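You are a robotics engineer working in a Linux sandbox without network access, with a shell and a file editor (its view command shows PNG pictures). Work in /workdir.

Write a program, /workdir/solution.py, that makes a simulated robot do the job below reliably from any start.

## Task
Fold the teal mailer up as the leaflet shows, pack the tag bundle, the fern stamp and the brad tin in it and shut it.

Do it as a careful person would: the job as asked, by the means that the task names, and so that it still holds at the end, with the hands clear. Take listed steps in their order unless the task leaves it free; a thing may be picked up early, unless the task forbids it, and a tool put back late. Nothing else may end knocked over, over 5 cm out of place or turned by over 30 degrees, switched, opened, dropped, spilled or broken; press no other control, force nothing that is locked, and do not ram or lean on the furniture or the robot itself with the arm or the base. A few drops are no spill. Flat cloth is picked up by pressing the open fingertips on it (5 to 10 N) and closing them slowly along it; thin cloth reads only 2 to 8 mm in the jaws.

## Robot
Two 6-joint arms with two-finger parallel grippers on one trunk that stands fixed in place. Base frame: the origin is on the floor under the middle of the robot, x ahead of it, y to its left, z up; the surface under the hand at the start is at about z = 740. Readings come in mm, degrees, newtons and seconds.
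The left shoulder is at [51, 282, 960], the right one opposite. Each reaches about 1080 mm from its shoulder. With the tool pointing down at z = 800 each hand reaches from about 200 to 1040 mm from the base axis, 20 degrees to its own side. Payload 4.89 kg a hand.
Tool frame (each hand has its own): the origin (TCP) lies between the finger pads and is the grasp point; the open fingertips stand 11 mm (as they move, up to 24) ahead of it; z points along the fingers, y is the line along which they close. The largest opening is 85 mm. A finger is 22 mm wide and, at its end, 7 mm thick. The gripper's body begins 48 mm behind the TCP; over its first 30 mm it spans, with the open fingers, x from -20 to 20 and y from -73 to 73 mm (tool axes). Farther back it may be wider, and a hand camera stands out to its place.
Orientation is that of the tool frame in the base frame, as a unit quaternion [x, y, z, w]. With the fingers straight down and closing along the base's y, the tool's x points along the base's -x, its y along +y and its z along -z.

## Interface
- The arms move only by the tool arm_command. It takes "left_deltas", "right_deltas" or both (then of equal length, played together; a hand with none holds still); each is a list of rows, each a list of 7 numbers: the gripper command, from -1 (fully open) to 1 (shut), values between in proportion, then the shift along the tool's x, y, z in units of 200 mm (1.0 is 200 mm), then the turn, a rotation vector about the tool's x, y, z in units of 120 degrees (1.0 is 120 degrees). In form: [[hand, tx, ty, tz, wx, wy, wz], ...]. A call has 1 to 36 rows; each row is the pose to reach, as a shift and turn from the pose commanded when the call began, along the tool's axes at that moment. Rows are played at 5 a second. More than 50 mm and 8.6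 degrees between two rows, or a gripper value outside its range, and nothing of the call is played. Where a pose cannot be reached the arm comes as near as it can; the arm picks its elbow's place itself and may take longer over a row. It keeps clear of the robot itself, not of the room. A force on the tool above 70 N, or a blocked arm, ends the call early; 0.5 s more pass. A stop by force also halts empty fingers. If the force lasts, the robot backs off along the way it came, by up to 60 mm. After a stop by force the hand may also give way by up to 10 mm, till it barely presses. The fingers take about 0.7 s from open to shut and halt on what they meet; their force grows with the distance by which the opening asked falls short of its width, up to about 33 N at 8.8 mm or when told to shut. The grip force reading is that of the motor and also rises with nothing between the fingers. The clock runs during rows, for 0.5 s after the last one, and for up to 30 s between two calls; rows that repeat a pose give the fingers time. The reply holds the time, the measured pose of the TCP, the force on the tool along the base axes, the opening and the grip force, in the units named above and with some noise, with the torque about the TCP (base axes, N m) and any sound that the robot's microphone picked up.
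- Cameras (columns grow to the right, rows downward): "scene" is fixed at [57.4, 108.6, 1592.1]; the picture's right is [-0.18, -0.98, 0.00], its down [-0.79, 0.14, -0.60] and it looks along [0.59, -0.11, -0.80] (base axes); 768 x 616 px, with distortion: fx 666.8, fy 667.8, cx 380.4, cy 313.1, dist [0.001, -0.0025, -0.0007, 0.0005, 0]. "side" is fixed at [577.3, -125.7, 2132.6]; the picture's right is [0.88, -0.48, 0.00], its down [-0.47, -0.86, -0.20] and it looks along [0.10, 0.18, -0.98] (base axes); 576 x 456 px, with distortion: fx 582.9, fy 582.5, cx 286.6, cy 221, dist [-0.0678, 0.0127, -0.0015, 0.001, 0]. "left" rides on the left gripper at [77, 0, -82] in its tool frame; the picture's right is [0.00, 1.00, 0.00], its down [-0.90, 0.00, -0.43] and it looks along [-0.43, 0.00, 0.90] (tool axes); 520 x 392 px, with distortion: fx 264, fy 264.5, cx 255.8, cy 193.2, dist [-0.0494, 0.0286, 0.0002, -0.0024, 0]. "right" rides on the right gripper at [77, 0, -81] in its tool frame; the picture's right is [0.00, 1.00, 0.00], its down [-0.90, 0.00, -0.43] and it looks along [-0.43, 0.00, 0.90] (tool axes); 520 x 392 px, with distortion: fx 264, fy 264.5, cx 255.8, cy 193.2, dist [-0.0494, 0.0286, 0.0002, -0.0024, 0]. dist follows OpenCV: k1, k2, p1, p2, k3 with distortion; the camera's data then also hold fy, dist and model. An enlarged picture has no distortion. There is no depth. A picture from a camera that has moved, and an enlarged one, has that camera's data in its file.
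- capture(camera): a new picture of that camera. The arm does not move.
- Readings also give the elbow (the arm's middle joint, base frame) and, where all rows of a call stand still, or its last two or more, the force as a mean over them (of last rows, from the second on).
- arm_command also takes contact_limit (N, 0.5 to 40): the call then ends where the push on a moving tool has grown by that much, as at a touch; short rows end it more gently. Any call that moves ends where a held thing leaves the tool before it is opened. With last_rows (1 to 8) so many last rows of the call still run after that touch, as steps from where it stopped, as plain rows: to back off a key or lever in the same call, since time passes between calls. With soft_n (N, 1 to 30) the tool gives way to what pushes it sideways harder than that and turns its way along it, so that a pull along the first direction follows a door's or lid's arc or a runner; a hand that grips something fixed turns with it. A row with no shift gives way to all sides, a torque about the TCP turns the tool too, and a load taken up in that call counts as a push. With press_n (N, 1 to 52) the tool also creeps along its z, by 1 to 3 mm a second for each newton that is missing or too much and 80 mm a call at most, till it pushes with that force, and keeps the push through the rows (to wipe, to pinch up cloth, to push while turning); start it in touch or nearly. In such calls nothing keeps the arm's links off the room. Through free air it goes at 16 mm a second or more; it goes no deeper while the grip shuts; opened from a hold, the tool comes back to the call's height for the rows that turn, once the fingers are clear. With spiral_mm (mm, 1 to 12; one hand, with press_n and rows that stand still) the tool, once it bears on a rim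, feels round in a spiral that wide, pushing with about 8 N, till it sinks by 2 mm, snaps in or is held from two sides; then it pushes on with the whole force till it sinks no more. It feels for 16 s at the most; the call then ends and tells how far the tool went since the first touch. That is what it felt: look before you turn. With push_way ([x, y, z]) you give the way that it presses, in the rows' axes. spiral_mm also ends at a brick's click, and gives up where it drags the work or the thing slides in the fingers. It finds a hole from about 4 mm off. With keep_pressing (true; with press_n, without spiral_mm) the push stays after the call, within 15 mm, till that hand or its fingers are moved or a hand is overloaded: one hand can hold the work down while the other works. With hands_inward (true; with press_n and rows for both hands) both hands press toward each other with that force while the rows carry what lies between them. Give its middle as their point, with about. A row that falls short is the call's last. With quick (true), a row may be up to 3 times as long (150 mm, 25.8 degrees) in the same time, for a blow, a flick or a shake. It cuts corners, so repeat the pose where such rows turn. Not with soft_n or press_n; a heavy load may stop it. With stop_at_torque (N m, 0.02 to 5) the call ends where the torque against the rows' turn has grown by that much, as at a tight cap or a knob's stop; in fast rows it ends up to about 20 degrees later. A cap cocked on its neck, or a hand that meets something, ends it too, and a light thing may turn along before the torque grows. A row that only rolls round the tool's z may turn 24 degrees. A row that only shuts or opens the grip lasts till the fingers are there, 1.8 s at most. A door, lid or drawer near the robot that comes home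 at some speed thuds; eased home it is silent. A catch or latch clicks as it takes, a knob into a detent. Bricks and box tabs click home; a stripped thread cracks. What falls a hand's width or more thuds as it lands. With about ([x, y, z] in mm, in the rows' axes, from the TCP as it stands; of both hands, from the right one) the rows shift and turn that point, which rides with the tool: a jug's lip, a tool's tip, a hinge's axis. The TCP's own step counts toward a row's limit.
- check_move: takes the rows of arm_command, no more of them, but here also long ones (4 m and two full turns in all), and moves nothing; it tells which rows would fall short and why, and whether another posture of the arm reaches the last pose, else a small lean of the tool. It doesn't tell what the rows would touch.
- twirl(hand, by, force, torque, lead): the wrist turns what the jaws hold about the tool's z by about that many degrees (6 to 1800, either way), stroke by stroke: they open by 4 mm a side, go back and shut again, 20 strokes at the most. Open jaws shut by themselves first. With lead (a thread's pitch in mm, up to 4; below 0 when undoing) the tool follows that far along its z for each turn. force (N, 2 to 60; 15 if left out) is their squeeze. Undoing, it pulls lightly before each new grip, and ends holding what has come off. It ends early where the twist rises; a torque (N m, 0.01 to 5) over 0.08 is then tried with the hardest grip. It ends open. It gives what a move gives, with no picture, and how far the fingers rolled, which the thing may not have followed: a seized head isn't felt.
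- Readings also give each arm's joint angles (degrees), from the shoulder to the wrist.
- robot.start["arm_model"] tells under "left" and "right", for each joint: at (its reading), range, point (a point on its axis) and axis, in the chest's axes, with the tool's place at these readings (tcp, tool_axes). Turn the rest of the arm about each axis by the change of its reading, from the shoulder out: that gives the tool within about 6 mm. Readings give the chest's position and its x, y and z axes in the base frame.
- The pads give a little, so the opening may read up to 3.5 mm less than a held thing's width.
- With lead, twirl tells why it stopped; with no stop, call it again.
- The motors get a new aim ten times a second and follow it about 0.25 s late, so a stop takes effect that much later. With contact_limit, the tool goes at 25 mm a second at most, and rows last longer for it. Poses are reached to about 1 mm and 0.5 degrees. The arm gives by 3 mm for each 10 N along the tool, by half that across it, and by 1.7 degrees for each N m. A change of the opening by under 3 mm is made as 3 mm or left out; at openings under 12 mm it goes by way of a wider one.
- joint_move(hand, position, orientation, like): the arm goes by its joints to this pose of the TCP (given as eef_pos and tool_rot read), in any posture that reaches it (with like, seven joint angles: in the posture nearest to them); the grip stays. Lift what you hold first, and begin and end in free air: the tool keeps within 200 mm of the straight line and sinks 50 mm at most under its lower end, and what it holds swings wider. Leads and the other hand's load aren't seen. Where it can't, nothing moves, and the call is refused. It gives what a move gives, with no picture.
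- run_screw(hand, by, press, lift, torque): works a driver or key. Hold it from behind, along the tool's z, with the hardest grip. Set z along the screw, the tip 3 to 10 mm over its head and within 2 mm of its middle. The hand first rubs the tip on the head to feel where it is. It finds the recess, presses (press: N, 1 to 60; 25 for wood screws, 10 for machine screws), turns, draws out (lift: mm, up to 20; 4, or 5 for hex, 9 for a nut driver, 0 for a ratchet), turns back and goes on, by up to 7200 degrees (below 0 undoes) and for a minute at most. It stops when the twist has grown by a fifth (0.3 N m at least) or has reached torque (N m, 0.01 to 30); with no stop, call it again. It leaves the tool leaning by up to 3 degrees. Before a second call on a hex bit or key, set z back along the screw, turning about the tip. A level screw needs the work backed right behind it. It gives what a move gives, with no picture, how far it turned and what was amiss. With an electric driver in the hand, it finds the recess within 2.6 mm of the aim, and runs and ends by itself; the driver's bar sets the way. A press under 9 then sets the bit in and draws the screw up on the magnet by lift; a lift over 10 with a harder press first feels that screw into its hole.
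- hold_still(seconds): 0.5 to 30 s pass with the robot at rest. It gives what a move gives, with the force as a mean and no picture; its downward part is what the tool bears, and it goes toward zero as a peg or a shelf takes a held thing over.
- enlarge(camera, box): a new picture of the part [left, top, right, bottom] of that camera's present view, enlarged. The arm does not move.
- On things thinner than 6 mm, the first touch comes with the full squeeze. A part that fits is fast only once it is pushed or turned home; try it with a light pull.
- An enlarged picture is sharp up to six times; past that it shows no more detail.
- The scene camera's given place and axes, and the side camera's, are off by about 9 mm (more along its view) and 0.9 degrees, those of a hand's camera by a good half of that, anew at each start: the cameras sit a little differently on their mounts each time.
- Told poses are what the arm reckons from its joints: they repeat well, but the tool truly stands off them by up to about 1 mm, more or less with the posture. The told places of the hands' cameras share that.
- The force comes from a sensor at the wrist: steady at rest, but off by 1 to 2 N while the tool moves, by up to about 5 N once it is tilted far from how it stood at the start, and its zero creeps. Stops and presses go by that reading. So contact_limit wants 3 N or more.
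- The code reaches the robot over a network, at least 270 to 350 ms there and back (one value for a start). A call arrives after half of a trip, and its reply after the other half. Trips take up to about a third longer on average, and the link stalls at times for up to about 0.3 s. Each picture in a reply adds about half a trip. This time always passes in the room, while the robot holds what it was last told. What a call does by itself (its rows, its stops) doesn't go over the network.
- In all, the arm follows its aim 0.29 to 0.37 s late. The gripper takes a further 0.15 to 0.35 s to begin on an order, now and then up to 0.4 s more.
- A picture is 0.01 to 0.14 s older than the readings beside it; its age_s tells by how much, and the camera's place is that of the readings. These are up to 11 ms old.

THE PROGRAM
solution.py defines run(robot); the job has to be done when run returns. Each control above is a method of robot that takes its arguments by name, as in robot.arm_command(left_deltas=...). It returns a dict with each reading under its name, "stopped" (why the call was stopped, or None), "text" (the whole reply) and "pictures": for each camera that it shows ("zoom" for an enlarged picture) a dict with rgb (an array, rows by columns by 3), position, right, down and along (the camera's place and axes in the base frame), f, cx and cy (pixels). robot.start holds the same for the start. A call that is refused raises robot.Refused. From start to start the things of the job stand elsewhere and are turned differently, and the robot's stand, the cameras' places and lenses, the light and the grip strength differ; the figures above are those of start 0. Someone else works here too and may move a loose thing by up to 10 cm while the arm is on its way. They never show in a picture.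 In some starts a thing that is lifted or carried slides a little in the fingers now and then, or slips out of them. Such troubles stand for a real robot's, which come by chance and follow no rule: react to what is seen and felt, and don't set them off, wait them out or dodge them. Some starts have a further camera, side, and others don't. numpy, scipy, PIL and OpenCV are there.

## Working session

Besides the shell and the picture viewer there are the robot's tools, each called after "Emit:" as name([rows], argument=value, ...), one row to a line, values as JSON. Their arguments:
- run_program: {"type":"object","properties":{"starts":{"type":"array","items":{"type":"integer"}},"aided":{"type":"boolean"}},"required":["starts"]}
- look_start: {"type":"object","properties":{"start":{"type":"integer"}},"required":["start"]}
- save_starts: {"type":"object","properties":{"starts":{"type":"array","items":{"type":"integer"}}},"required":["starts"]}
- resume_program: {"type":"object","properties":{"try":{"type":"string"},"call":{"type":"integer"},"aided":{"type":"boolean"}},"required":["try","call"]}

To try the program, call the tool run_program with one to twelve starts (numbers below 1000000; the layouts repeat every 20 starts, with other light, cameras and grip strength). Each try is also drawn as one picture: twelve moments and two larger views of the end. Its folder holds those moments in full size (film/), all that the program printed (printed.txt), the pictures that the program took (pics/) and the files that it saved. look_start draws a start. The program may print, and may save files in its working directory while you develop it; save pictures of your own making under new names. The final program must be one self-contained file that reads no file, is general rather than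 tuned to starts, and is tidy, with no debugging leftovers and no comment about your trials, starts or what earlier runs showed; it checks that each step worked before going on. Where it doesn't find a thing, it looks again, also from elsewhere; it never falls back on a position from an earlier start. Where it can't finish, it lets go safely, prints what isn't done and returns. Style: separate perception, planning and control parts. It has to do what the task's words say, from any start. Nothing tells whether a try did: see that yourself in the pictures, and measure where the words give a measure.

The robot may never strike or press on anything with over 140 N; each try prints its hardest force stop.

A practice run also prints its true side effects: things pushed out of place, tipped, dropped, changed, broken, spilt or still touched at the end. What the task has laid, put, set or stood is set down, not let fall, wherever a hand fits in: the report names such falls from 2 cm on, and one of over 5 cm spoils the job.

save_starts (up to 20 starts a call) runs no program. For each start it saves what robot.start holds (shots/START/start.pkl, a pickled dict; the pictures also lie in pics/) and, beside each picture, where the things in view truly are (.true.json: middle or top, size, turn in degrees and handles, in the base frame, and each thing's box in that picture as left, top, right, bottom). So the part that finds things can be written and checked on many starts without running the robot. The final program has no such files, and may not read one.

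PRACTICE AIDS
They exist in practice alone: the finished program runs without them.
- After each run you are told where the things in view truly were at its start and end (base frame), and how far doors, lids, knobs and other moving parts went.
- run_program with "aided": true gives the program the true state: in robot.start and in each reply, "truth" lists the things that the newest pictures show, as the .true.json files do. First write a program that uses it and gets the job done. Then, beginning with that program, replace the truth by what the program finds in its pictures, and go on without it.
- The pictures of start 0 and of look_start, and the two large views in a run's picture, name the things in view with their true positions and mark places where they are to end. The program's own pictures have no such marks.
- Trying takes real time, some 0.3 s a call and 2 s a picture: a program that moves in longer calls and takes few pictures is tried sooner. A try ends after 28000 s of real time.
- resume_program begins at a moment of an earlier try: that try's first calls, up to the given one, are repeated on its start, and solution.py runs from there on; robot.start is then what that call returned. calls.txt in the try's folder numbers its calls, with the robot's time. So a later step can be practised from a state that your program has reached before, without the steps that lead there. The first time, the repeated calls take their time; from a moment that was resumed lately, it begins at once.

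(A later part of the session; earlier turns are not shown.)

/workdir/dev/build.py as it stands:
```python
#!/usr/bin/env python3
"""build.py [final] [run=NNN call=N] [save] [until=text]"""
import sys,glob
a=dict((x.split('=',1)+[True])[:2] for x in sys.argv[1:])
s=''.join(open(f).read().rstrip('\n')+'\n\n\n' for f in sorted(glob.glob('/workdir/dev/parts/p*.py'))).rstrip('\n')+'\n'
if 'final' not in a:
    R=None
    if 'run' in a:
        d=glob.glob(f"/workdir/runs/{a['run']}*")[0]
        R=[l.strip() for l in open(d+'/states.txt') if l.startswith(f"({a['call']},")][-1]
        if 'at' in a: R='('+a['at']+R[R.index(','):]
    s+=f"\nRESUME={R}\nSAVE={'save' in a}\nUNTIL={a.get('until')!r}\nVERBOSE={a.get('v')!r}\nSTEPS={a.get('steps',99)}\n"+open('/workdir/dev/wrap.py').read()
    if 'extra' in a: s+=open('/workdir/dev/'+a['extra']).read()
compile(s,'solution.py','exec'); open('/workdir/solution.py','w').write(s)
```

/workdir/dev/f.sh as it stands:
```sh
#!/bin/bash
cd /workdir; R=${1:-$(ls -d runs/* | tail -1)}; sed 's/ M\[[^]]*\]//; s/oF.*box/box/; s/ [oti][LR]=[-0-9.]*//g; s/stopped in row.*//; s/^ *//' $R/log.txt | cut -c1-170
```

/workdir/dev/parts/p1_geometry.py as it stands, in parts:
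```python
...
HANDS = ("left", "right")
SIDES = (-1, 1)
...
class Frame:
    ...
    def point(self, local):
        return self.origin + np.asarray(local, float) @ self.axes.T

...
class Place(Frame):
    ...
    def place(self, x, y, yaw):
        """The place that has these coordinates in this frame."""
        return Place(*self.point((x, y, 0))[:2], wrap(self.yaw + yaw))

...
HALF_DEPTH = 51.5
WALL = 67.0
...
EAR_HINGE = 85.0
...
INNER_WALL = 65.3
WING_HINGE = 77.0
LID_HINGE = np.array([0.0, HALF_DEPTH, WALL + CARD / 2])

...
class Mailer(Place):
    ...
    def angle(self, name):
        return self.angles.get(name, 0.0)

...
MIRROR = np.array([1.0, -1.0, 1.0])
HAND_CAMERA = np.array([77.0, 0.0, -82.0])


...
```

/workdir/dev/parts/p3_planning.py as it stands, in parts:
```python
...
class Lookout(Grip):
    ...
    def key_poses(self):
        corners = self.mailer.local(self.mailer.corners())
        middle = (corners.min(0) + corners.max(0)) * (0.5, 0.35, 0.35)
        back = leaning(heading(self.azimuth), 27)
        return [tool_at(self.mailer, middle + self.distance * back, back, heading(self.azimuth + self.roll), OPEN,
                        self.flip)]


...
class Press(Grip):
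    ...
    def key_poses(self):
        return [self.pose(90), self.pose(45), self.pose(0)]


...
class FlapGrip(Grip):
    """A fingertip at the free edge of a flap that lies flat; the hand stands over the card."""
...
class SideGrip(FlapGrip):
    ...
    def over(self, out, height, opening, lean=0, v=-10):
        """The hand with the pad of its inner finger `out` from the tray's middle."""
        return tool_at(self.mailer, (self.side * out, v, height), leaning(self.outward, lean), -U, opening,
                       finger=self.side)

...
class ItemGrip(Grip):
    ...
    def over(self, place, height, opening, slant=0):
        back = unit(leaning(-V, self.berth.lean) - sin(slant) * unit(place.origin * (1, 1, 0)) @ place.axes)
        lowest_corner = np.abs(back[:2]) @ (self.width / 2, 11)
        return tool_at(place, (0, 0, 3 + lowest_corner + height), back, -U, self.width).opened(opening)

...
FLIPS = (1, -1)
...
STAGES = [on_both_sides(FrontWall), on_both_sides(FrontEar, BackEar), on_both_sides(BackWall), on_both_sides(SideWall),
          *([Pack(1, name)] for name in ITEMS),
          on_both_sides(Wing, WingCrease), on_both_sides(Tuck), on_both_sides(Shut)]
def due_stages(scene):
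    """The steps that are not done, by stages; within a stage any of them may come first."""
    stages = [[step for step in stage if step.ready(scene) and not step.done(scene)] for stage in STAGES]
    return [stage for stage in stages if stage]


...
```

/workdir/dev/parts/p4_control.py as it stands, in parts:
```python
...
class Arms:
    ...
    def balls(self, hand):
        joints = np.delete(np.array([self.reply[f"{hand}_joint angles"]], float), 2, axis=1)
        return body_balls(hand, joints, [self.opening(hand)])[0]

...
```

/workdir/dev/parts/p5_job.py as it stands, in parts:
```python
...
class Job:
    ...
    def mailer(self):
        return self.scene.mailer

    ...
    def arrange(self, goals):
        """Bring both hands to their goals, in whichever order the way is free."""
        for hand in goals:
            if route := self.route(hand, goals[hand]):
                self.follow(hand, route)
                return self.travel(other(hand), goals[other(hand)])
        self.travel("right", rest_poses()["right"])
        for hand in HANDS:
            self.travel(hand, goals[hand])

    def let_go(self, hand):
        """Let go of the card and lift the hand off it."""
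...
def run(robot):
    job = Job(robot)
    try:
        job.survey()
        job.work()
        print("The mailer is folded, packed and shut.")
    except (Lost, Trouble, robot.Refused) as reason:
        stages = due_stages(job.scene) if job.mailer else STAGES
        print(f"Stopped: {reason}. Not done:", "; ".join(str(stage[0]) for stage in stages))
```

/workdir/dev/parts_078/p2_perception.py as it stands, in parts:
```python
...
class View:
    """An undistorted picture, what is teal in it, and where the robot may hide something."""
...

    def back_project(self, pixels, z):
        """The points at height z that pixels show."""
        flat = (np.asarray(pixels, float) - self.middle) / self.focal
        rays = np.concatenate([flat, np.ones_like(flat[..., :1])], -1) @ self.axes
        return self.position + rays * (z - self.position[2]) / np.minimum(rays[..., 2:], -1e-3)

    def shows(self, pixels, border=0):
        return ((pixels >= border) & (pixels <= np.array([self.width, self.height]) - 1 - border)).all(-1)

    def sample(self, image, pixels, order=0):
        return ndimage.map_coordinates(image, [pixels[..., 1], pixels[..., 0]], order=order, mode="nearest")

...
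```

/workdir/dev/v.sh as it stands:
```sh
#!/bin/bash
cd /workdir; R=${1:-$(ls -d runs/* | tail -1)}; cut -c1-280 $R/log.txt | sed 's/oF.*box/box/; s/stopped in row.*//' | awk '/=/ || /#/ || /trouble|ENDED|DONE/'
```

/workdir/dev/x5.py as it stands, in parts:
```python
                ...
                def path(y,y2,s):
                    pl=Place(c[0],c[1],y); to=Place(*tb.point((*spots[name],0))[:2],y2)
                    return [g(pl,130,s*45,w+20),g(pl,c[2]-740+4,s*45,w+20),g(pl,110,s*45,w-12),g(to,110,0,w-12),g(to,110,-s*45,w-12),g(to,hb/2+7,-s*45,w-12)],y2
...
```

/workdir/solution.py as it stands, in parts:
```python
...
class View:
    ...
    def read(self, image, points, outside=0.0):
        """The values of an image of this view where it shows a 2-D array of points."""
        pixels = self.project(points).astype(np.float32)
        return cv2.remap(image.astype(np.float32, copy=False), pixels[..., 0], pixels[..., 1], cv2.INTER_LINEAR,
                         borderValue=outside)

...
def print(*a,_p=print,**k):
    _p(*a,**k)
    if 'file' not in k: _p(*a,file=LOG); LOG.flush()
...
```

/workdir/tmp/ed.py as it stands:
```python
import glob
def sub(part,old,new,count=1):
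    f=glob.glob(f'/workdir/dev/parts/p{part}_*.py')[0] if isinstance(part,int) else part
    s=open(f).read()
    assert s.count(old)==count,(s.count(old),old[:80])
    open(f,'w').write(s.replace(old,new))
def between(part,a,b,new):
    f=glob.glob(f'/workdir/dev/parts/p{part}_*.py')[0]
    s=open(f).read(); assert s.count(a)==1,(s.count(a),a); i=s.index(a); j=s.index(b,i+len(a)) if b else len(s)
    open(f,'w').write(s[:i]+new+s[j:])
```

Emit:
resume_program(try="066_start53", call=74, aided=true)

```text
start 53: the program ran to its end; ended at 388 s after 52 calls; force stops 0; side effects: none; picture: runs/083_start53/film.png
truly, at the start (base frame, mm): teal mailer middle [580.0, 102.0, 741.0], turned -42.0 degrees; tag bundle middle [836.0, -73.0, 748.0], turned -153.0 degrees; teal mailer inside top [583.0, 105.0, 743.0], turned -42.0 degrees; fern stamp middle [654.0, -94.0, 748.0], turned 26.0 degrees; brad tin middle [746.0, -175.0, 748.0], turned 73.0 degrees; teal mailer left lid wing middle [617.0, 295.0, 741.0], turned to 0.0 degrees (shut 90.0, open 0.0); teal mailer left back ear middle [556.0, 236.0, 741.0], turned to 0.0 degrees (shut 90.0, open 0.0); teal mailer lid middle [693.0, 227.0, 741.0], turned to -0.0 degrees (shut 90.0, open 0.0); teal mailer back wall middle [637.0, 165.0, 741.0], turned to -0.0 degrees (shut 90.0, open 0.0); teal mailer tuck flap middle [746.0, 287.0, 741.0], turned to -0.0 degrees (shut 90.0, open 0.0); teal mailer left outer wall middle [489.0, 183.0, 741.0], turned to -0.0 degrees (shut 90.0, open 0.0); teal mailer left wall top middle [462.0, 208.0, 741.0], turned to -0.0 degrees (shut 90.0, open 0.0); teal mailer right lid wing middle [768.0, 159.0, 741.0], turned to 0.0 degrees (shut 90.0, open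 0.0); teal mailer right front ear middle [604.0, -32.0, 741.0], turned to -0.0 degrees (shut 90.0, open 0.0); teal mailer left inner wall middle [435.0, 232.0, 741.0], turned to -0.0 degrees (shut 90.0, open 0.0); teal mailer right back ear middle [716.0, 92.0, 741.0], turned to 0.0 degrees (shut 90.0, open 0.0)
truly, at the end (base frame, mm): teal mailer middle [508.0, 208.0, 742.0], turned -49.0 degrees; tag bundle middle [836.0, -73.0, 748.0], turned -153.0 degrees; teal mailer inside top [511.0, 211.0, 743.0], turned -49.0 degrees; fern stamp middle [654.0, -94.0, 748.0], turned 26.0 degrees; brad tin middle [746.0, -175.0, 748.0], turned 73.0 degrees; teal mailer left front ear middle [393.0, 250.0, 773.0], turned to -16.5 degrees (shut 90.0, open 0.0); teal mailer right front ear middle [534.0, 89.0, 773.0], turned to -16.5 degrees (shut 90.0, open 0.0); teal mailer right back ear middle [627.0, 200.0, 764.0], turned to 89.6 degrees (shut 90.0, open 0.0); teal mailer left outer wall middle [427.0, 300.0, 742.0], turned to 0.0 degrees (shut 90.0, open 0.0); teal mailer left wall top middle [403.0, 328.0, 742.0], turned to 0.0 degrees (shut 90.0, open 0.0); teal mailer right wall top middle [613.0, 89.0, 742.0], turned to -0.0 degrees (shut 90.0, open 0.0); teal mailer right outer wall middle [589.0, 117.0, 742.0], turned to 0.0 degrees (shut 90.0, open 0.0); teal mailer left inner wall middle [379.0, 354.0, 742.0], turned to -0.0 degrees (shut 90.0, open 0.0); teal mailer right inner wall middle [637.0, 62.0, 742.0], turned to -0.0 degrees (shut 90.0, open 0.0); teal mailer left back ear middle [500.0, 344.0, 742.0], turned to 0.1 degrees (shut 90.0, open 0.0); teal mailer front wall middle [469.0, 174.0, 775.0], turned to 88.5 degrees (shut 90.0, open 0.0)
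truly, parts that move: teal mailer left lid wing turns from 90 (shut) to 0 (open) degrees: 0 at the start, 0 to 0.1 on the way, 0.1 at the end; teal mailer left back ear turns from 90 (shut) to 0 (open) degrees: 0 at the start, 0 to 0.1 on the way, 0.1 at the end; teal mailer lid turns from 90 (shut) to 0 (open) degrees: -0 at the start, -0 to 0.2 on the way, 0.1 at the end; teal mailer back wall turns from 90 (shut) to 0 (open) degrees: -0 at the start, -0.1 to -0 on the way, 0 at the end; teal mailer tuck flap turns from 90 (shut) to 0 (open) degrees: -0 at the start, -0 to -0 on the way, -0 at the end; teal mailer left outer wall turns from 90 (shut) to 0 (open) degrees: -0 at the start, -0 to -0 on the way, 0 at the end; teal mailer left wall top turns from 90 (shut) to 0 (open) degrees: -0 at the start, -0 to -0 on the way, 0 at the end; teal mailer right lid wing turns from 90 (shut) to 0 (open) degrees: 0 at the start, 0 to 0.1 on the way, 0.1 at the end
ENDED Lost('until')
```

```bash
cd /workdir; sed 's/ M\[[^]]*\]//; s/oF.*box/box/; s/stopped in row.*//; s/^ *//' $(ls -d runs/* | tail -1)/log.txt | cut -c1-150 | tail -32
```

```text
.95 l [-45.9 -72.5  10.7] o85.6 F[-2.7 -7.1 -0.7] box[0.  1.6]-0.3 F=7.0
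.96 l [-46.4 -70.5  18.1] o85.6 F[-2.2 -7.3 -2. ] box[-0.4  2.3]-0.3 F=13.4
.97 l [-46.2 -67.3  26.2] o85.6 F[-2.4 -8.5 -0.9] box[-0.3  2.8]-0.6 F=20.5
.98 l [-45.7 -60.2  35.5] o85.1 F[-0.1 -0.4  0.1] box[-0.2  2.9]-0.6 F=4.3
.99 l [-45.5 -86.4  36.2] o85.1 F[ 0.1  0.3 -0.4] box[-0.2  2.9]-0.6 
.100 l [-45.4 -81.9   9.6] o85.1 F[ 0.4 -0.1 -0.2] box[-0.2  2.9]-0.6 
.101 l [-45.1 -82.1   2.4] o85.6 F[ 0.6 -1.   7.1] box[-0.2  2.9]-0.6 
.102 l [-45.4 -74.4   2.7] o85.1 F[-0.6 -1.4  3. ] box[-0.2  2.9]-0.6 
.103 l [-45.  -71.9   2.4] o85.1 F[-1.1 -2.4  3. ] box[-0.2  2.9]-0.3 
.104 l [-45.2 -71.2   2.1] o85.6 F[ 0.4 -9.9  3.7] box[-0.3  3. ]-0.6 
.105 l [-45.  -70.8   6. ] o85.6 F[-0.7 -7.2 -0.4] box[-0.3  3.3]-0.6 F=7.2
.106 l [-45.3 -70.   10.8] o85.6 F[-1.3 -6.9 -0.2] box[-0.2  3.5]-1.0 F=11.4
.107 l [-45.7 -67.8  18.5] o85.6 F[-0.9 -6.1 -0.4] box[-0.   3.6]-1.0 F=18.1
.108 l [-46.  -65.   25.7] o85.6 F[-0.2 -7.2 -1. ] box[-0.3  3.9]-1.2 F=24.6
.109 l [-45.7 -60.3  34.1] o85.6 F[-1.  -7.5  0.5] box[-0.6  4.2]-1.2 F=32.6
.110 l [-45.6 -86.5  33.9] o85.1 F[ 0.2 -0.4  0.2] box[-0.6  4.2]-1.2 F=10.9
.111 l [ -45.5 -116.3   12.6] o29.9 F[ 0.8  1.7 -0.6] box[-0.6  4.2]-1.2 
.112 l [-44.8   8.5  37. ] o31.5 F[ 1.  -8.1 11.9] box[-0.5  4.3]-1.2 F=145.4 feL=-21.5 feR=-21.5
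.113  box[-0.6  4.4]-1.2 F=148.3 feL=-33.2 feR=-33.2
.114 l [-44.5 -85.9  88.5] o29.9 F[ 1.   1.9 -1.1] box[-0.6  4.4]-1.2 F=88.5 feL=-16.5 feR=-16.5
.115 l [-44.4 -86.7 179. ] o29.9 F[ 0.9  0.8 -1.1] box[-0.6  4.4]-1.2 
#116 STOP 
.116 r [35.8 35.8 55.3] o59.6 F[-0.5 -0.4 -0.7] box[-0.5  3.5]-1.2 
.117 r [34.3 36.2 94.7] o59.6 F[-0.2 -0.1 -0.9] box[-0.5  3.5]-1.2 
.118 l [-91.3 -26.4 221.3] o85.1 F[ 0.4  0.7 -1. ] box[-0.5  3.5]-1.2 
.119 l [-128.8   23.7  272.9] o85.1 F[ 1.   0.7 -2.2] box[-0.5  3.5]-1.2 
.120 l [-134.4   31.7  284.6] o85.1 F[ 0.8  1.2 -3. ] box[-0.5  3.5]-1.2 
.121 r [135.2  32.8 285.1] o85.1 F[ 0.3 -0.1 -0.4] box[-0.5  3.5]-1.2 
.122 r [135.3  32.6 285.1] o85.1 F[ 0.4  0.2 -0.2] box[-0.5  3.5]-1.2 
inspect ov=0.93 #126 t=386 err [0.6 0.1] 0.1 F=89/88 feL=-16/-16 feR=-17/-16 beR=90/90
ENDED Lost('until')
```

```bash
cd /workdir; python3 dev/build.py final; python3 -m pyflakes solution.py 2>&1 | head; awk 'length>120{print FILENAME": "FNR": "$0}' dev/parts/*.py | sed 's/dev.parts.//'; python3 - <<'E'
import ast,re,collections
s=open('/workdir/solution.py').read(); t=ast.parse(s)
names=set()
for n in ast.walk(t):
    if isinstance(n,(ast.FunctionDef,ast.ClassDef)): names.add(n.name)
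    if isinstance(n,ast.Name) and isinstance(n.ctx,ast.Store): names.add(n.id)
    if isinstance(n,ast.alias): names.add(n.asname or n.name)
print([n for n in names if len(re.findall(r'\b'+n+r'\b',s))<2])
E
```

```text
python3.13: No module named pyflakes
p1_geometry.py: 254:         return self.point((np.array(self.face.size) + grown) * list(itertools.product((-0.5, 0.5), (-0.5, 0.5), (0, 1))))
p2_perception.py: 160:     """The model with most teal, and least else, in its silhouette; where the pictures do not tell, the first or last."""
p2_perception.py: 180:         ahead, behind = (np.array([view.sample(mask, pixels + s * k * normals) for k in (2, 3, 5)]) for s in SIDES[::-1])
p2_perception.py: 245:             steps = [view.read(blue, inner, np.nan) - view.read(blue, outer, np.nan) for view, blue in zip(views, blues)]
p3_planning.py: 165:         return super().key_poses() + [self.over(*row) for row in (self.STANDING[0], *self.WIPING[::3], self.FLATTENING[1])]
p3_planning.py: 395:         return [FlapGrip(scene.mailer, flip, np.array([self.side * 45, -HALF_DEPTH, 0]), -V, WALL, 156) for flip in FLIPS]
p3_planning.py: 616:         for (hold_slack, hold, hold_balls), (work_slack, work, work_balls) in itertools.product(rated_holds, rated_works):
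p3_planning.py: 665:     ears = [((s * EAR_HINGE, 80, 18), U) for s in SIDES if mailer.angle(("back ear", s)) > 70 and mailer.angle("back") < 15]
p3_planning.py: 684:     places = [scene.table.place(*numbers) for numbers in rng.uniform((-300, -175, -50), (250, 150, 70), (12 * tries, 3))]
p4_control.py: 96:         return View(camera, reply["pictures"][camera], np.vstack([self.arms.balls(hand) for hand in HANDS]), self.mounts)
['back_project', 'HAND_CAMERA', 'run', 'WING_HINGE']
```

```bash
cd /workdir; python3 - <<'E'
import sys; sys.path.insert(0,'tmp')
from ed import *
sub(1,'''        return self.point((np.array(self.face.size) + grown) * list(itertools.product((-0.5, 0.5), (-0.5, 0.5), (0, 1))))
''','''        unit_block = list(itertools.product((-0.5, 0.5), (-0.5, 0.5), (0, 1)))
        return self.point((np.array(self.face.size) + grown) * unit_block)
''')
sub(1,'HAND_CAMERA = np.array([77.0, 0.0, -82.0])\n','')
sub(1,'WING_HINGE = 77.0\n','')
between(2,'    def back_project','    def shows','')
sub(2,'''"""The model with most teal, and least else, in its silhouette; where the pictures do not tell, the first or last."""''','''"""The model with most teal, and least else, in its silhouette; in doubt, the first or the last."""''')
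sub(2,'''        ahead, behind = (np.array([view.sample(mask, pixels + s * k * normals) for k in (2, 3, 5)]) for s in SIDES[::-1])''','''        behind, ahead = (np.array([view.sample(mask, pixels + s * k * normals) for k in (2, 3, 5)]) for s in SIDES)''')
sub(2,'''            steps = [view.read(blue, inner, np.nan) - view.read(blue, outer, np.nan) for view, blue in zip(views, blues)]''','''            steps = [view.read(blue, inner, np.nan) - view.read(blue, outer, np.nan)
                     for view, blue in zip(views, blues)]''')
sub(3,'''        return super().key_poses() + [self.over(*row) for row in (self.STANDING[0], *self.WIPING[::3], self.FLATTENING[1])]''','''        rows = (self.STANDING[0], *self.WIPING[::3], self.FLATTENING[1])
        return super().key_poses() + [self.over(*row) for row in rows]''')
sub(3,'''        return [FlapGrip(scene.mailer, flip, np.array([self.side * 45, -HALF_DEPTH, 0]), -V, WALL, 156) for flip in FLIPS]''','''        return [FlapGrip(scene.mailer, flip, np.array([self.side * 45, -HALF_DEPTH, 0]), -V, WALL, 156)
                for flip in FLIPS]''')
sub(3,'''        for (hold_slack, hold, hold_balls), (work_slack, work, work_balls) in itertools.product(rated_holds, rated_works):''','''        pairs = itertools.product(rated_holds, rated_works)
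        for (hold_slack, hold, hold_balls), (work_slack, work, work_balls) in pairs:''')
sub(3,'''    ears = [((s * EAR_HINGE, 80, 18), U) for s in SIDES if mailer.angle(("back ear", s)) > 70 and mailer.angle("back") < 15]''','''    ears = [((s * EAR_HINGE, 80, 18), U) for s in SIDES
            if mailer.angle(("back ear", s)) > 70 and mailer.angle("back") < 15]''')
sub(3,'''    places = [scene.table.place(*numbers) for numbers in rng.uniform((-300, -175, -50), (250, 150, 70), (12 * tries, 3))]''','''    places = [scene.table.place(*drawn) for drawn in rng.uniform((-300, -175, -50), (250, 150, 70), (12 * tries, 3))]''')
sub(4,'''        return View(camera, reply["pictures"][camera], np.vstack([self.arms.balls(hand) for hand in HANDS]), self.mounts)''','''        robot_balls = np.vstack([self.arms.balls(hand) for hand in HANDS])
        return View(camera, reply["pictures"][camera], robot_balls, self.mounts)''')
sub(5,'''        stages = due_stages(job.scene) if job.mailer else STAGES
''','''        for hand in HANDS:
            job.let_go(hand)
        stages = due_stages(job.scene) if job.mailer else STAGES
''')
E
python3 dev/build.py; awk 'length>120{print FILENAME": "FNR}' dev/parts/*.py; cat dev/w.sh
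```

```text
#!/bin/bash
cd /workdir; dev/v.sh $1 | awk '!/^      \./ || /B=/ || (/ [lr] \[ *-?(7|8|9)[0-9]\.[0-9] +-?[0-9.]+ +[0-4]?[0-9]\./)' | sed 's/ M\[[^]]*\]//' | cut -c1-170
```

Emit:
run_program(starts=[100,101,102,103,104,105,106,107,108,109,118,119], aided=true)

```text
start 100: the program ran to its end; ended at 1634 s after 654 calls; force stops 0; side effects: none; picture: runs/084_start100/film.png
truly, at the start (base frame, mm): teal mailer middle [528.0, 232.0, 741.0], turned -49.0 degrees; tag bundle middle [777.0, -167.0, 748.0], turned -110.0 degrees; teal mailer inside top [531.0, 234.0, 743.0], turned -49.0 degrees; fern stamp middle [681.0, -19.0, 748.0], turned -99.0 degrees; brad tin middle [754.0, -53.0, 748.0], turned -142.0 degrees; teal mailer left back ear middle [521.0, 368.0, 741.0], turned to 0.0 degrees (shut 90.0, open 0.0); teal mailer left outer wall middle [448.0, 324.0, 741.0], turned to -0.0 degrees (shut 90.0, open 0.0); teal mailer left wall top middle [424.0, 352.0, 741.0], turned to -0.0 degrees (shut 90.0, open 0.0); teal mailer back wall middle [592.0, 287.0, 741.0], turned to -0.0 degrees (shut 90.0, open 0.0); teal mailer left lid wing middle [589.0, 418.0, 741.0], turned to 0.0 degrees (shut 90.0, open 0.0); teal mailer left inner wall middle [401.0, 380.0, 741.0], turned to -0.0 degrees (shut 90.0, open 0.0); teal mailer lid middle [656.0, 342.0, 741.0], turned to -0.0 degrees (shut 90.0, open 0.0); teal mailer left front ear middle [394.0, 259.0, 741.0], turned to -0.0 degrees (shut 90.0, open 0.0); teal mailer front wall middle [464.0, 177.0, 741.0], turned to 0.0 degrees (shut 90.0, open 0.0); teal mailer right back ear middle [661.0, 205.0, 741.0], turned to 0.0 degrees (shut 90.0, open 0.0); teal mailer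 tuck flap middle [716.0, 393.0, 741.0], turned to -0.0 degrees (shut 90.0, open 0.0)
truly, at the end (base frame, mm): teal mailer right wall top middle [501.0, 89.0, 809.0], turned to 88.4 degrees (shut 90.0, open 0.0); teal mailer left wall top middle [493.0, 259.0, 809.0], turned to 90.0 degrees (shut 90.0, open 0.0); teal mailer right lid wing middle [503.0, 98.0, 782.0], turned to 91.7 degrees (shut 90.0, open 0.0); teal mailer left lid wing middle [495.0, 251.0, 782.0], turned to 90.7 degrees (shut 90.0, open 0.0); teal mailer lid middle [497.0, 174.0, 806.0], turned to 91.5 degrees (shut 90.0, open 0.0); teal mailer right outer wall middle [502.0, 86.0, 775.0], turned to 89.6 degrees (shut 90.0, open 0.0); teal mailer right inner wall middle [501.0, 93.0, 776.0], turned to 91.0 degrees (shut 90.0, open 0.0); teal mailer left outer wall middle [493.0, 263.0, 775.0], turned to 89.6 degrees (shut 90.0, open 0.0); teal mailer left inner wall middle [493.0, 256.0, 776.0], turned to 89.4 degrees (shut 90.0, open 0.0); teal mailer front wall middle [445.0, 172.0, 775.0], turned to 89.3 degrees (shut 90.0, open 0.0); teal mailer tuck flap middle [448.0, 172.0, 774.0], turned to 88.1 degrees (shut 90.0, open 0.0); teal mailer back wall middle [548.0, 177.0, 775.0], turned to 91.1 degrees (shut 90.0, open 0.0); door lever middle [503.0, 731.0, 1021.0], turned to -0.0 degrees (shut 0.0, open 40.0)
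truly, parts that move: teal mailer left back ear turns from 90 (shut) to 0 (open) degrees: 0 at the start, 0 to 169.1 on the way, 89.5 at the end; teal mailer left outer wall turns from 90 (shut) to 0 (open) degrees: -0 at the start, -0 to 90.4 on the way, 89.6 at the end; teal mailer left wall top turns from 90 (shut) to 0 (open) degrees: -0 at the start, -0.1 to 99.4 on the way, 90 at the end; teal mailer back wall turns from 90 (shut) to 0 (open) degrees: -0 at the start, -0 to 91.1 on the way, 91.1 at the end; teal mailer left lid wing turns from 90 (shut) to 0 (open) degrees: 0 at the start, 0 to 160.3 on the way, 90.7 at the end; teal mailer left inner wall turns from 90 (shut) to 0 (open) degrees: -0 at the start, -0 to 110.6 on the way, 89.4 at the end; teal mailer lid turns from 90 (shut) to 0 (open) degrees: -0 at the start, -2.4 to 91.5 on the way, 91.5 at the end; teal mailer left front ear turns from 90 (shut) to 0 (open) degrees: -0 at the start, -39.1 to 146.3 on the way, 89.4 at the end
DONE

start 101: the program ran to its end; ended at 1589 s after 653 calls; force stops 0; side effects: none; picture: runs/084_start101/film.png
truly, at the start (base frame, mm): teal mailer middle [518.0, 246.0, 741.0], turned -53.0 degrees; tag bundle middle [817.0, -96.0, 748.0], turned -90.0 degrees; teal mailer inside top [521.0, 249.0, 743.0], turned -53.0 degrees; fern stamp middle [571.0, -18.0, 748.0], turned -60.0 degrees; brad tin middle [664.0, -149.0, 748.0], turned -26.0 degrees; teal mailer back wall middle [585.0, 298.0, 741.0], turned to -0.0 degrees (shut 90.0, open 0.0); teal mailer right back ear middle [649.0, 212.0, 741.0], turned to 0.0 degrees (shut 90.0, open 0.0); teal mailer front wall middle [450.0, 195.0, 741.0], turned to 0.0 degrees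 (shut 90.0, open 0.0); teal mailer left back ear middle [518.0, 382.0, 741.0], turned to 0.0 degrees (shut 90.0, open 0.0); teal mailer right outer wall middle [592.0, 149.0, 741.0], turned to -0.0 degrees (shut 90.0, open 0.0); teal mailer left outer wall middle [443.0, 343.0, 741.0], turned to -0.0 degrees (shut 90.0, open 0.0); teal mailer lid middle [651.0, 349.0, 741.0], turned to -0.0 degrees (shut 90.0, open 0.0); teal mailer right front ear middle [517.0, 110.0, 741.0], turned to -0.0 degrees (shut 90.0, open 0.0); teal mailer right wall top middle [614.0, 120.0, 741.0], turned to -0.0 degrees (shut 90.0, open 0.0); teal mailer left front ear middle [386.0, 281.0, 741.0], turned to -0.0 degrees (shut 90.0, open 0.0); teal mailer left wall top middle [421.0, 372.0, 741.0], turned to -0.0 degrees (shut 90.0, open 0.0)
truly, at the end (base frame, mm): teal mailer right wall top middle [549.0, 109.0, 809.0], turned to 89.5 degrees (shut 90.0, open 0.0); teal mailer left wall top middle [506.0, 274.0, 808.0], turned to 91.0 degrees (shut 90.0, open 0.0); teal mailer right lid wing middle [549.0, 119.0, 782.0], turned to 92.9 degrees (shut 90.0, open 0.0); teal mailer lid middle [528.0, 192.0, 806.0], turned to 91.5 degrees (shut 90.0, open 0.0); teal mailer left lid wing middle [510.0, 266.0, 782.0], turned to 92.0 degrees (shut 90.0, open 0.0); teal mailer right outer wall middle [550.0, 106.0, 775.0], turned to 89.6 degrees (shut 90.0, open 0.0); teal mailer right inner wall middle [548.0, 113.0, 776.0], turned to 89.9 degrees (shut 90.0, open 0.0); teal mailer left outer wall middle [506.0, 277.0, 775.0], turned to 89.6 degrees (shut 90.0, open 0.0); teal mailer left inner wall middle [507.0, 270.0, 776.0], turned to 88.4 degrees (shut 90.0, open 0.0); teal mailer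 front wall middle [478.0, 179.0, 775.0], turned to 89.2 degrees (shut 90.0, open 0.0); teal mailer tuck flap middle [481.0, 179.0, 774.0], turned to 88.2 degrees (shut 90.0, open 0.0); teal mailer back wall middle [577.0, 205.0, 775.0], turned to 91.1 degrees (shut 90.0, open 0.0)
truly, parts that move: teal mailer back wall turns from 90 (shut) to 0 (open) degrees: -0 at the start, -0 to 91.1 on the way, 91.1 at the end; teal mailer right back ear turns from 90 (shut) to 0 (open) degrees: 0 at the start, 0 to 171.7 on the way, 89.4 at the end; teal mailer front wall turns from 90 (shut) to 0 (open) degrees: 0 at the start, 0 to 148.2 on the way, 89.2 at the end; teal mailer left back ear turns from 90 (shut) to 0 (open) degrees: 0 at the start, 0 to 169.2 on the way, 89.5 at the end; teal mailer right outer wall turns from 90 (shut) to 0 (open) degrees: -0 at the start, -0.1 to 90.4 on the way, 89.6 at the end; teal mailer left outer wall turns from 90 (shut) to 0 (open) degrees: -0 at the start, -0 to 90.4 on the way, 89.6 at the end; teal mailer lid turns from 90 (shut) to 0 (open) degrees: -0 at the start, -4 to 91.5 on the way, 91.5 at the end; teal mailer right front ear turns from 90 (shut) to 0 (open) degrees: -0 at the start, -32.8 to 145.8 on the way, 89.4 at the end
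DONE

start 102: the program ran to its end; ended at 1740 s after 704 calls; force stops 0; side effects: none; picture: runs/084_start102/film.png
truly, at the start (base frame, mm): teal mailer middle [543.0, 150.0, 741.0], turned -21.0 degrees; tag bundle middle [816.0, -104.0, 748.0], turned 56.0 degrees; teal mailer inside top [545.0, 154.0, 743.0], turned -21.0 degrees; fern stamp middle [905.0, 7.0, 748.0], turned 88.0 degrees; brad tin middle [859.0, -204.0, 748.0], turned 42.0 degrees; teal mailer lid middle [603.0, 307.0, 741.0], turned to -0.0 degrees (shut 90.0, open 0.0); teal mailer tuck flap middle [631.0, 382.0, 741.0], turned to -0.0 degrees (shut 90.0, open 0.0); teal mailer right front ear middle [614.0, 34.0, 741.0], turned to -0.0 degrees (shut 90.0, open 0.0); teal mailer right lid wing middle [698.0, 271.0, 741.0], turned to 0.0 degrees (shut 90.0, open 0.0); teal mailer back wall middle [573.0, 230.0, 741.0], turned to -0.0 degrees (shut 90.0, open 0.0); teal mailer left lid wing middle [508.0, 343.0, 741.0], turned to 0.0 degrees (shut 90.0, open 0.0); teal mailer right back ear middle [673.0, 190.0, 741.0], turned to 0.0 degrees (shut 90.0, open 0.0); teal mailer left back ear middle [472.0, 266.0, 741.0], turned to 0.0 degrees (shut 90.0, open 0.0); teal mailer right inner wall middle [725.0, 81.0, 741.0], turned to -0.0 degrees (shut 90.0, open 0.0); teal mailer right wall top middle [692.0, 93.0, 741.0], turned to -0.0 degrees (shut 90.0, open 0.0); teal mailer right outer wall middle [657.0, 107.0, 741.0], turned to -0.0 degrees (shut 90.0, open 0.0)
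truly, at the end (base frame, mm): teal mailer left wall top middle [549.0, 212.0, 809.0], turned to 89.6 degrees (shut 90.0, open 0.0); teal mailer right wall top middle [628.0, 61.0, 809.0], turned to 86.4 degrees (shut 90.0, open 0.0); teal mailer left lid wing middle [555.0, 204.0, 782.0], turned to 93.7 degrees (shut 90.0, open 0.0); teal mailer right lid wing middle [625.0, 70.0, 782.0], turned to 93.2 degrees (shut 90.0, open 0.0); teal mailer lid middle [588.0, 136.0, 806.0], turned to 91.5 degrees (shut 90.0, open 0.0); teal mailer left outer wall middle [547.0, 215.0, 775.0], turned to 89.6 degrees (shut 90.0, open 0.0); teal mailer right outer wall middle [629.0, 58.0, 775.0], turned to 89.6 degrees (shut 90.0, open 0.0); teal mailer left inner wall middle [551.0, 208.0, 776.0], turned to 89.8 degrees (shut 90.0, open 0.0); teal mailer right inner wall middle [626.0, 64.0, 776.0], turned to 92.9 degrees (shut 90.0, open 0.0); teal mailer front wall middle [542.0, 112.0, 775.0], turned to 89.3 degrees (shut 90.0, open 0.0); teal mailer tuck flap middle [545.0, 114.0, 774.0], turned to 88.1 degrees (shut 90.0, open 0.0); teal mailer back wall middle [633.0, 160.0, 775.0], turned to 91.1 degrees (shut 90.0, open 0.0)
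truly, parts that move: teal mailer lid turns from 90 (shut) to 0 (open) degrees: -0 at the start, -2.2 to 91.5 on the way, 91.5 at the end; teal mailer tuck flap turns from 90 (shut) to 0 (open) degrees: -0 at the start, -1.4 to 115.5 on the way, 88.1 at the end; teal mailer right front ear turns from 90 (shut) to 0 (open) degrees: -0 at the start, -37.5 to 146.7 on the way, 89.4 at the end; teal mailer right lid wing turns from 90 (shut) to 0 (open) degrees: 0 at the start, -1.5 to 162.9 on the way, 93.2 at the end; teal mailer back wall turns from 90 (shut) to 0 (open) degrees: -0 at the start, -0 to 91.1 on the way, 91.1 at the end; teal mailer left lid wing turns from 90 (shut) to 0 (open) degrees: 0 at the start, 0 to 158.6 on the way, 93.7 at the end; teal mailer right back ear turns from 90 (shut) to 0 (open) degrees: 0 at the start, 0 to 167.8 on the way, 89.4 at the end; teal mailer left back ear turns from 90 (shut) to 0 (open) degrees: 0 at the start, 0 to 167.7 on the way, 89.4 at the end
trouble with 'pack the tag bundle': the fingers missed the tag bundle
trouble with 'pack the fern stamp': the fingers missed the fern stamp
DONE

start 103: the program ran to its end; ended at 1629 s after 649 calls; force stops 0; side effects: none; picture: runs/084_start103/film.png
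truly, at the start (base frame, mm): teal mailer middle [647.0, 160.0, 741.0], turned -68.0 degrees; tag bundle middle [610.0, -125.0, 748.0], turned -115.0 degrees; teal mailer inside top [651.0, 161.0, 743.0], turned -68.0 degrees; fern stamp middle [606.0, -30.0, 748.0], turned 63.0 degrees; brad tin middle [700.0, -193.0, 748.0], turned -16.0 degrees; teal mailer left back ear middle [685.0, 291.0, 741.0], turned to 0.0 degrees (shut 90.0, open 0.0); teal mailer left outer wall middle [602.0, 273.0, 741.0], turned to -0.0 degrees (shut 90.0, open 0.0); teal mailer left wall top middle [588.0, 307.0, 741.0], turned to -0.0 degrees (shut 90.0, open 0.0); teal mailer left lid wing middle [766.0, 316.0, 741.0], turned to 0.0 degrees (shut 90.0, open 0.0); teal mailer left inner wall middle [575.0, 341.0, 741.0], turned to -0.0 degrees (shut 90.0, open 0.0); teal mailer back wall middle [727.0, 191.0, 741.0], turned to -0.0 degrees (shut 90.0, open 0.0); teal mailer lid middle [804.0, 222.0, 741.0], turned to -0.0 degrees (shut 90.0, open 0.0); teal mailer left front ear middle [530.0, 229.0, 741.0], turned to -0.0 degrees (shut 90.0, open 0.0); teal mailer front wall middle [569.0, 128.0, 741.0], turned to 0.0 degrees (shut 90.0, open 0.0); blue sky card middle [709.0, -520.0, 803.0], turned -90.0 degrees; teal mailer tuck flap middle [878.0, 252.0, 741.0], turned to -0.0 degrees (shut 90.0, open 0.0)
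truly, at the end (base frame, mm): teal mailer middle [646.0, 163.0, 741.0], turned -67.0 degrees; teal mailer left wall top middle [612.0, 242.0, 809.0], turned to 87.1 degrees (shut 90.0, open 0.0); teal mailer right wall top middle [680.0, 85.0, 809.0], turned to 87.9 degrees (shut 90.0, open 0.0); teal mailer left lid wing middle [617.0, 235.0, 782.0], turned to 90.2 degrees (shut 90.0, open 0.0); teal mailer right lid wing middle [678.0, 94.0, 782.0], turned to 90.8 degrees (shut 90.0, open 0.0); teal mailer lid middle [646.0, 164.0, 806.0], turned to 91.5 degrees (shut 90.0, open 0.0); teal mailer left outer wall middle [611.0, 245.0, 775.0], turned to 89.6 degrees (shut 90.0, open 0.0); teal mailer left inner wall middle [614.0, 238.0, 776.0], turned to 92.3 degrees (shut 90.0, open 0.0); teal mailer right outer wall middle [681.0, 82.0, 775.0], turned to 89.6 degrees (shut 90.0, open 0.0); teal mailer right inner wall middle [678.0, 89.0, 776.0], turned to 91.5 degrees (shut 90.0, open 0.0); teal mailer front wall middle [598.0, 143.0, 775.0], turned to 89.3 degrees (shut 90.0, open 0.0); teal mailer tuck flap middle [601.0, 144.0, 774.0], turned to 88.1 degrees (shut 90.0, open 0.0); teal mailer back wall middle [693.0, 183.0, 775.0], turned to 91.1 degrees (shut 90.0, open 0.0); mailer leaflet middle [882.0, -145.0, 873.0], turned -100.0 degrees
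truly, parts that move: teal mailer left back ear turns from 90 (shut) to 0 (open) degrees: 0 at the start, 0 to 170.1 on the way, 89.5 at the end; teal mailer left outer wall turns from 90 (shut) to 0 (open) degrees: -0 at the start, -0.2 to 90.4 on the way, 89.6 at the end; teal mailer left wall top turns from 90 (shut) to 0 (open) degrees: -0 at the start, -0.1 to 99.5 on the way, 87.1 at the end; teal mailer left lid wing turns from 90 (shut) to 0 (open) degrees: 0 at the start, -2.5 to 158.8 on the way, 90.2 at the end; teal mailer left inner wall turns from 90 (shut) to 0 (open) degrees: -0 at the start, -0 to 108.9 on the way, 92.3 at the end; teal mailer back wall turns from 90 (shut) to 0 (open) degrees: -0 at the start, -0 to 91.1 on the way, 91.1 at the end; teal mailer lid turns from 90 (shut) to 0 (open) degrees: -0 at the start, -3.2 to 91.5 on the way, 91.5 at the end; teal mailer left front ear turns from 90 (shut) to 0 (open) degrees: -0 at the start, -30.1 to 146 on the way, 89.4 at the end
DONE

start 104: the program ran to its end; ended at 2033 s after 721 calls; force stops 0; side effects: none; picture: runs/084_start104/film.png
truly, at the start (base frame, mm): teal mailer middle [337.0, -216.0, 741.0], turned -63.0 degrees; tag bundle middle [404.0, -516.0, 748.0], turned -95.0 degrees; teal mailer inside top [340.0, -215.0, 743.0], turned -63.0 degrees; fern stamp middle [359.0, -612.0, 748.0], turned -32.0 degrees; brad tin middle [308.0, -544.0, 748.0], turned -75.0 degrees; notched top rail middle [245.0, -970.0, 752.0], turned 0.0 degrees; yellow fence card middle [373.0, -970.0, 803.0], turned -90.0 degrees; notched top rail middle [300.0, -970.0, 752.0], turned 0.0 degrees; teal mailer tuck flap middle [558.0, -105.0, 741.0], turned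 to -0.0 degrees (shut 90.0, open 0.0); blue sky card middle [409.0, -970.0, 803.0], turned -90.0 degrees; teal mailer lid middle [487.0, -141.0, 741.0], turned to -0.0 degrees (shut 90.0, open 0.0); teal mailer left lid wing middle [441.0, -50.0, 741.0], turned to 0.0 degrees (shut 90.0, open 0.0); cream arch card middle [445.0, -970.0, 803.0], turned -90.0 degrees; teal mailer right lid wing middle [532.0, -232.0, 741.0], turned to 0.0 degrees (shut 90.0, open 0.0); teal mailer back wall middle [413.0, -178.0, 741.0], turned to -0.0 degrees (shut 90.0, open 0.0); card rack middle [410.0, -970.0, 749.0], turned -90.0 degrees
truly, at the end (base frame, mm): teal mailer right wall top middle [451.0, -345.0, 808.0], turned to 92.0 degrees (shut 90.0, open 0.0); teal mailer left wall top middle [470.0, -175.0, 809.0], turned to 88.5 degrees (shut 90.0, open 0.0); teal mailer right lid wing middle [454.0, -336.0, 782.0], turned to 91.1 degrees (shut 90.0, open 0.0); teal mailer left lid wing middle [471.0, -185.0, 782.0], turned to 93.3 degrees (shut 90.0, open 0.0); teal mailer lid middle [461.0, -260.0, 806.0], turned to 91.5 degrees (shut 90.0, open 0.0); teal mailer right outer wall middle [451.0, -348.0, 775.0], turned to 89.6 degrees (shut 90.0, open 0.0); teal mailer left outer wall middle [471.0, -172.0, 775.0], turned to 89.6 degrees (shut 90.0, open 0.0); teal mailer right inner wall middle [452.0, -341.0, 776.0], turned to 87.4 degrees (shut 90.0, open 0.0); teal mailer left inner wall middle [470.0, -179.0, 776.0], turned to 90.9 degrees (shut 90.0, open 0.0); teal mailer front wall middle [409.0, -254.0, 775.0], turned to 89.3 degrees (shut 90.0, open 0.0); teal mailer back wall middle [511.0, -266.0, 775.0], turned to 91.1 degrees (shut 90.0, open 0.0); mailer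 leaflet middle [628.0, -608.0, 873.0], turned -88.0 degrees
truly, parts that move: teal mailer tuck flap turns from 90 (shut) to 0 (open) degrees: -0 at the start, -1.4 to 112.8 on the way, 88.1 at the end; teal mailer lid turns from 90 (shut) to 0 (open) degrees: -0 at the start, -5.8 to 91.5 on the way, 91.5 at the end; teal mailer left lid wing turns from 90 (shut) to 0 (open) degrees: 0 at the start, -2.6 to 158.6 on the way, 93.3 at the end; teal mailer right lid wing turns from 90 (shut) to 0 (open) degrees: 0 at the start, -2.6 to 161.6 on the way, 91.1 at the end; teal mailer back wall turns from 90 (shut) to 0 (open) degrees: -0 at the start, -0.2 to 91.1 on the way, 91.1 at the end; door turns from 0 (shut) to 100 (open) degrees: 0 at the start, 0 to 0 on the way, 0 at the end; door lever turns from 0 (shut) to 40 (open) degrees: -0 at the start, -0 to -0 on the way, -0 at the end; teal mailer right wall top turns from 90 (shut) to 0 (open) degrees: -0 at the start, -0.1 to 99 on the way, 92 at the end
DONE

start 105: the program ran to its end; ended at 1792 s after 696 calls; force stops 0; side effects: none; picture: runs/084_start105/film.png
truly, at the start (base frame, mm): teal mailer middle [534.0, 199.0, 741.0], turned -8.0 degrees; tag bundle middle [749.0, -34.0, 748.0], turned 69.0 degrees; teal mailer inside top [534.0, 203.0, 743.0], turned -8.0 degrees; fern stamp middle [690.0, 57.0, 748.0], turned -24.0 degrees; brad tin middle [854.0, -153.0, 748.0], turned -26.0 degrees; teal mailer right lid wing middle [659.0, 351.0, 741.0], turned to 0.0 degrees (shut 90.0, open 0.0); teal mailer lid middle [558.0, 366.0, 741.0], turned to -0.0 degrees (shut 90.0, open 0.0); teal mailer right back ear middle [652.0, 267.0, 741.0], turned to 0.0 degrees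 (shut 90.0, open 0.0); teal mailer tuck flap middle [570.0, 445.0, 741.0], turned to -0.0 degrees (shut 90.0, open 0.0); teal mailer back wall middle [546.0, 284.0, 741.0], turned to -0.0 degrees (shut 90.0, open 0.0); teal mailer left lid wing middle [458.0, 380.0, 741.0], turned to 0.0 degrees (shut 90.0, open 0.0); teal mailer right outer wall middle [655.0, 182.0, 741.0], turned to -0.0 degrees (shut 90.0, open 0.0); teal mailer right wall top middle [691.0, 176.0, 741.0], turned to -0.0 degrees (shut 90.0, open 0.0); teal mailer left back ear middle [439.0, 298.0, 741.0], turned to 0.0 degrees (shut 90.0, open 0.0); teal mailer right inner wall middle [727.0, 171.0, 741.0], turned to -0.0 degrees (shut 90.0, open 0.0); teal mailer right front ear middle [628.0, 101.0, 741.0], turned to -0.0 degrees (shut 90.0, open 0.0)
truly, at the end (base frame, mm): teal mailer right wall top middle [636.0, 100.0, 809.0], turned to 86.5 degrees (shut 90.0, open 0.0); teal mailer left wall top middle [545.0, 244.0, 809.0], turned to 86.9 degrees (shut 90.0, open 0.0); teal mailer right lid wing middle [632.0, 110.0, 782.0], turned to 94.1 degrees (shut 90.0, open 0.0); teal mailer lid middle [591.0, 172.0, 806.0], turned to 91.5 degrees (shut 90.0, open 0.0); teal mailer left lid wing middle [551.0, 238.0, 782.0], turned to 91.0 degrees (shut 90.0, open 0.0); teal mailer right outer wall middle [637.0, 97.0, 775.0], turned to 89.6 degrees (shut 90.0, open 0.0); teal mailer right inner wall middle [634.0, 103.0, 776.0], turned to 92.8 degrees (shut 90.0, open 0.0); teal mailer left outer wall middle [543.0, 247.0, 775.0], turned to 89.6 degrees (shut 90.0, open 0.0); teal mailer left inner wall middle [547.0, 241.0, 776.0], turned to 92.5 degrees (shut 90.0, open 0.0); teal mailer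 front wall middle [546.0, 145.0, 775.0], turned to 89.3 degrees (shut 90.0, open 0.0); teal mailer tuck flap middle [549.0, 146.0, 774.0], turned to 88.1 degrees (shut 90.0, open 0.0); teal mailer back wall middle [633.0, 199.0, 775.0], turned to 91.1 degrees (shut 90.0, open 0.0); mailer leaflet middle [960.0, 32.0, 873.0], turned -42.0 degrees
truly, parts that move: teal mailer right lid wing turns from 90 (shut) to 0 (open) degrees: 0 at the start, -1.2 to 161.2 on the way, 94.1 at the end; teal mailer lid turns from 90 (shut) to 0 (open) degrees: -0 at the start, -2.3 to 91.5 on the way, 91.5 at the end; teal mailer right back ear turns from 90 (shut) to 0 (open) degrees: 0 at the start, 0 to 168 on the way, 89.5 at the end; teal mailer tuck flap turns from 90 (shut) to 0 (open) degrees: -0 at the start, -1.5 to 111 on the way, 88.1 at the end; teal mailer back wall turns from 90 (shut) to 0 (open) degrees: -0 at the start, -0 to 91.1 on the way, 91.1 at the end; teal mailer left lid wing turns from 90 (shut) to 0 (open) degrees: 0 at the start, 0 to 160.2 on the way, 91 at the end; teal mailer right outer wall turns from 90 (shut) to 0 (open) degrees: -0 at the start, -0.1 to 90.4 on the way, 89.6 at the end; teal mailer right wall top turns from 90 (shut) to 0 (open) degrees: -0 at the start, -0 to 99.3 on the way, 86.5 at the end
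DONE

start 106: the program ran to its end; ended at 1613 s after 634 calls; force stops 0; side effects: none; picture: runs/084_start106/film.png
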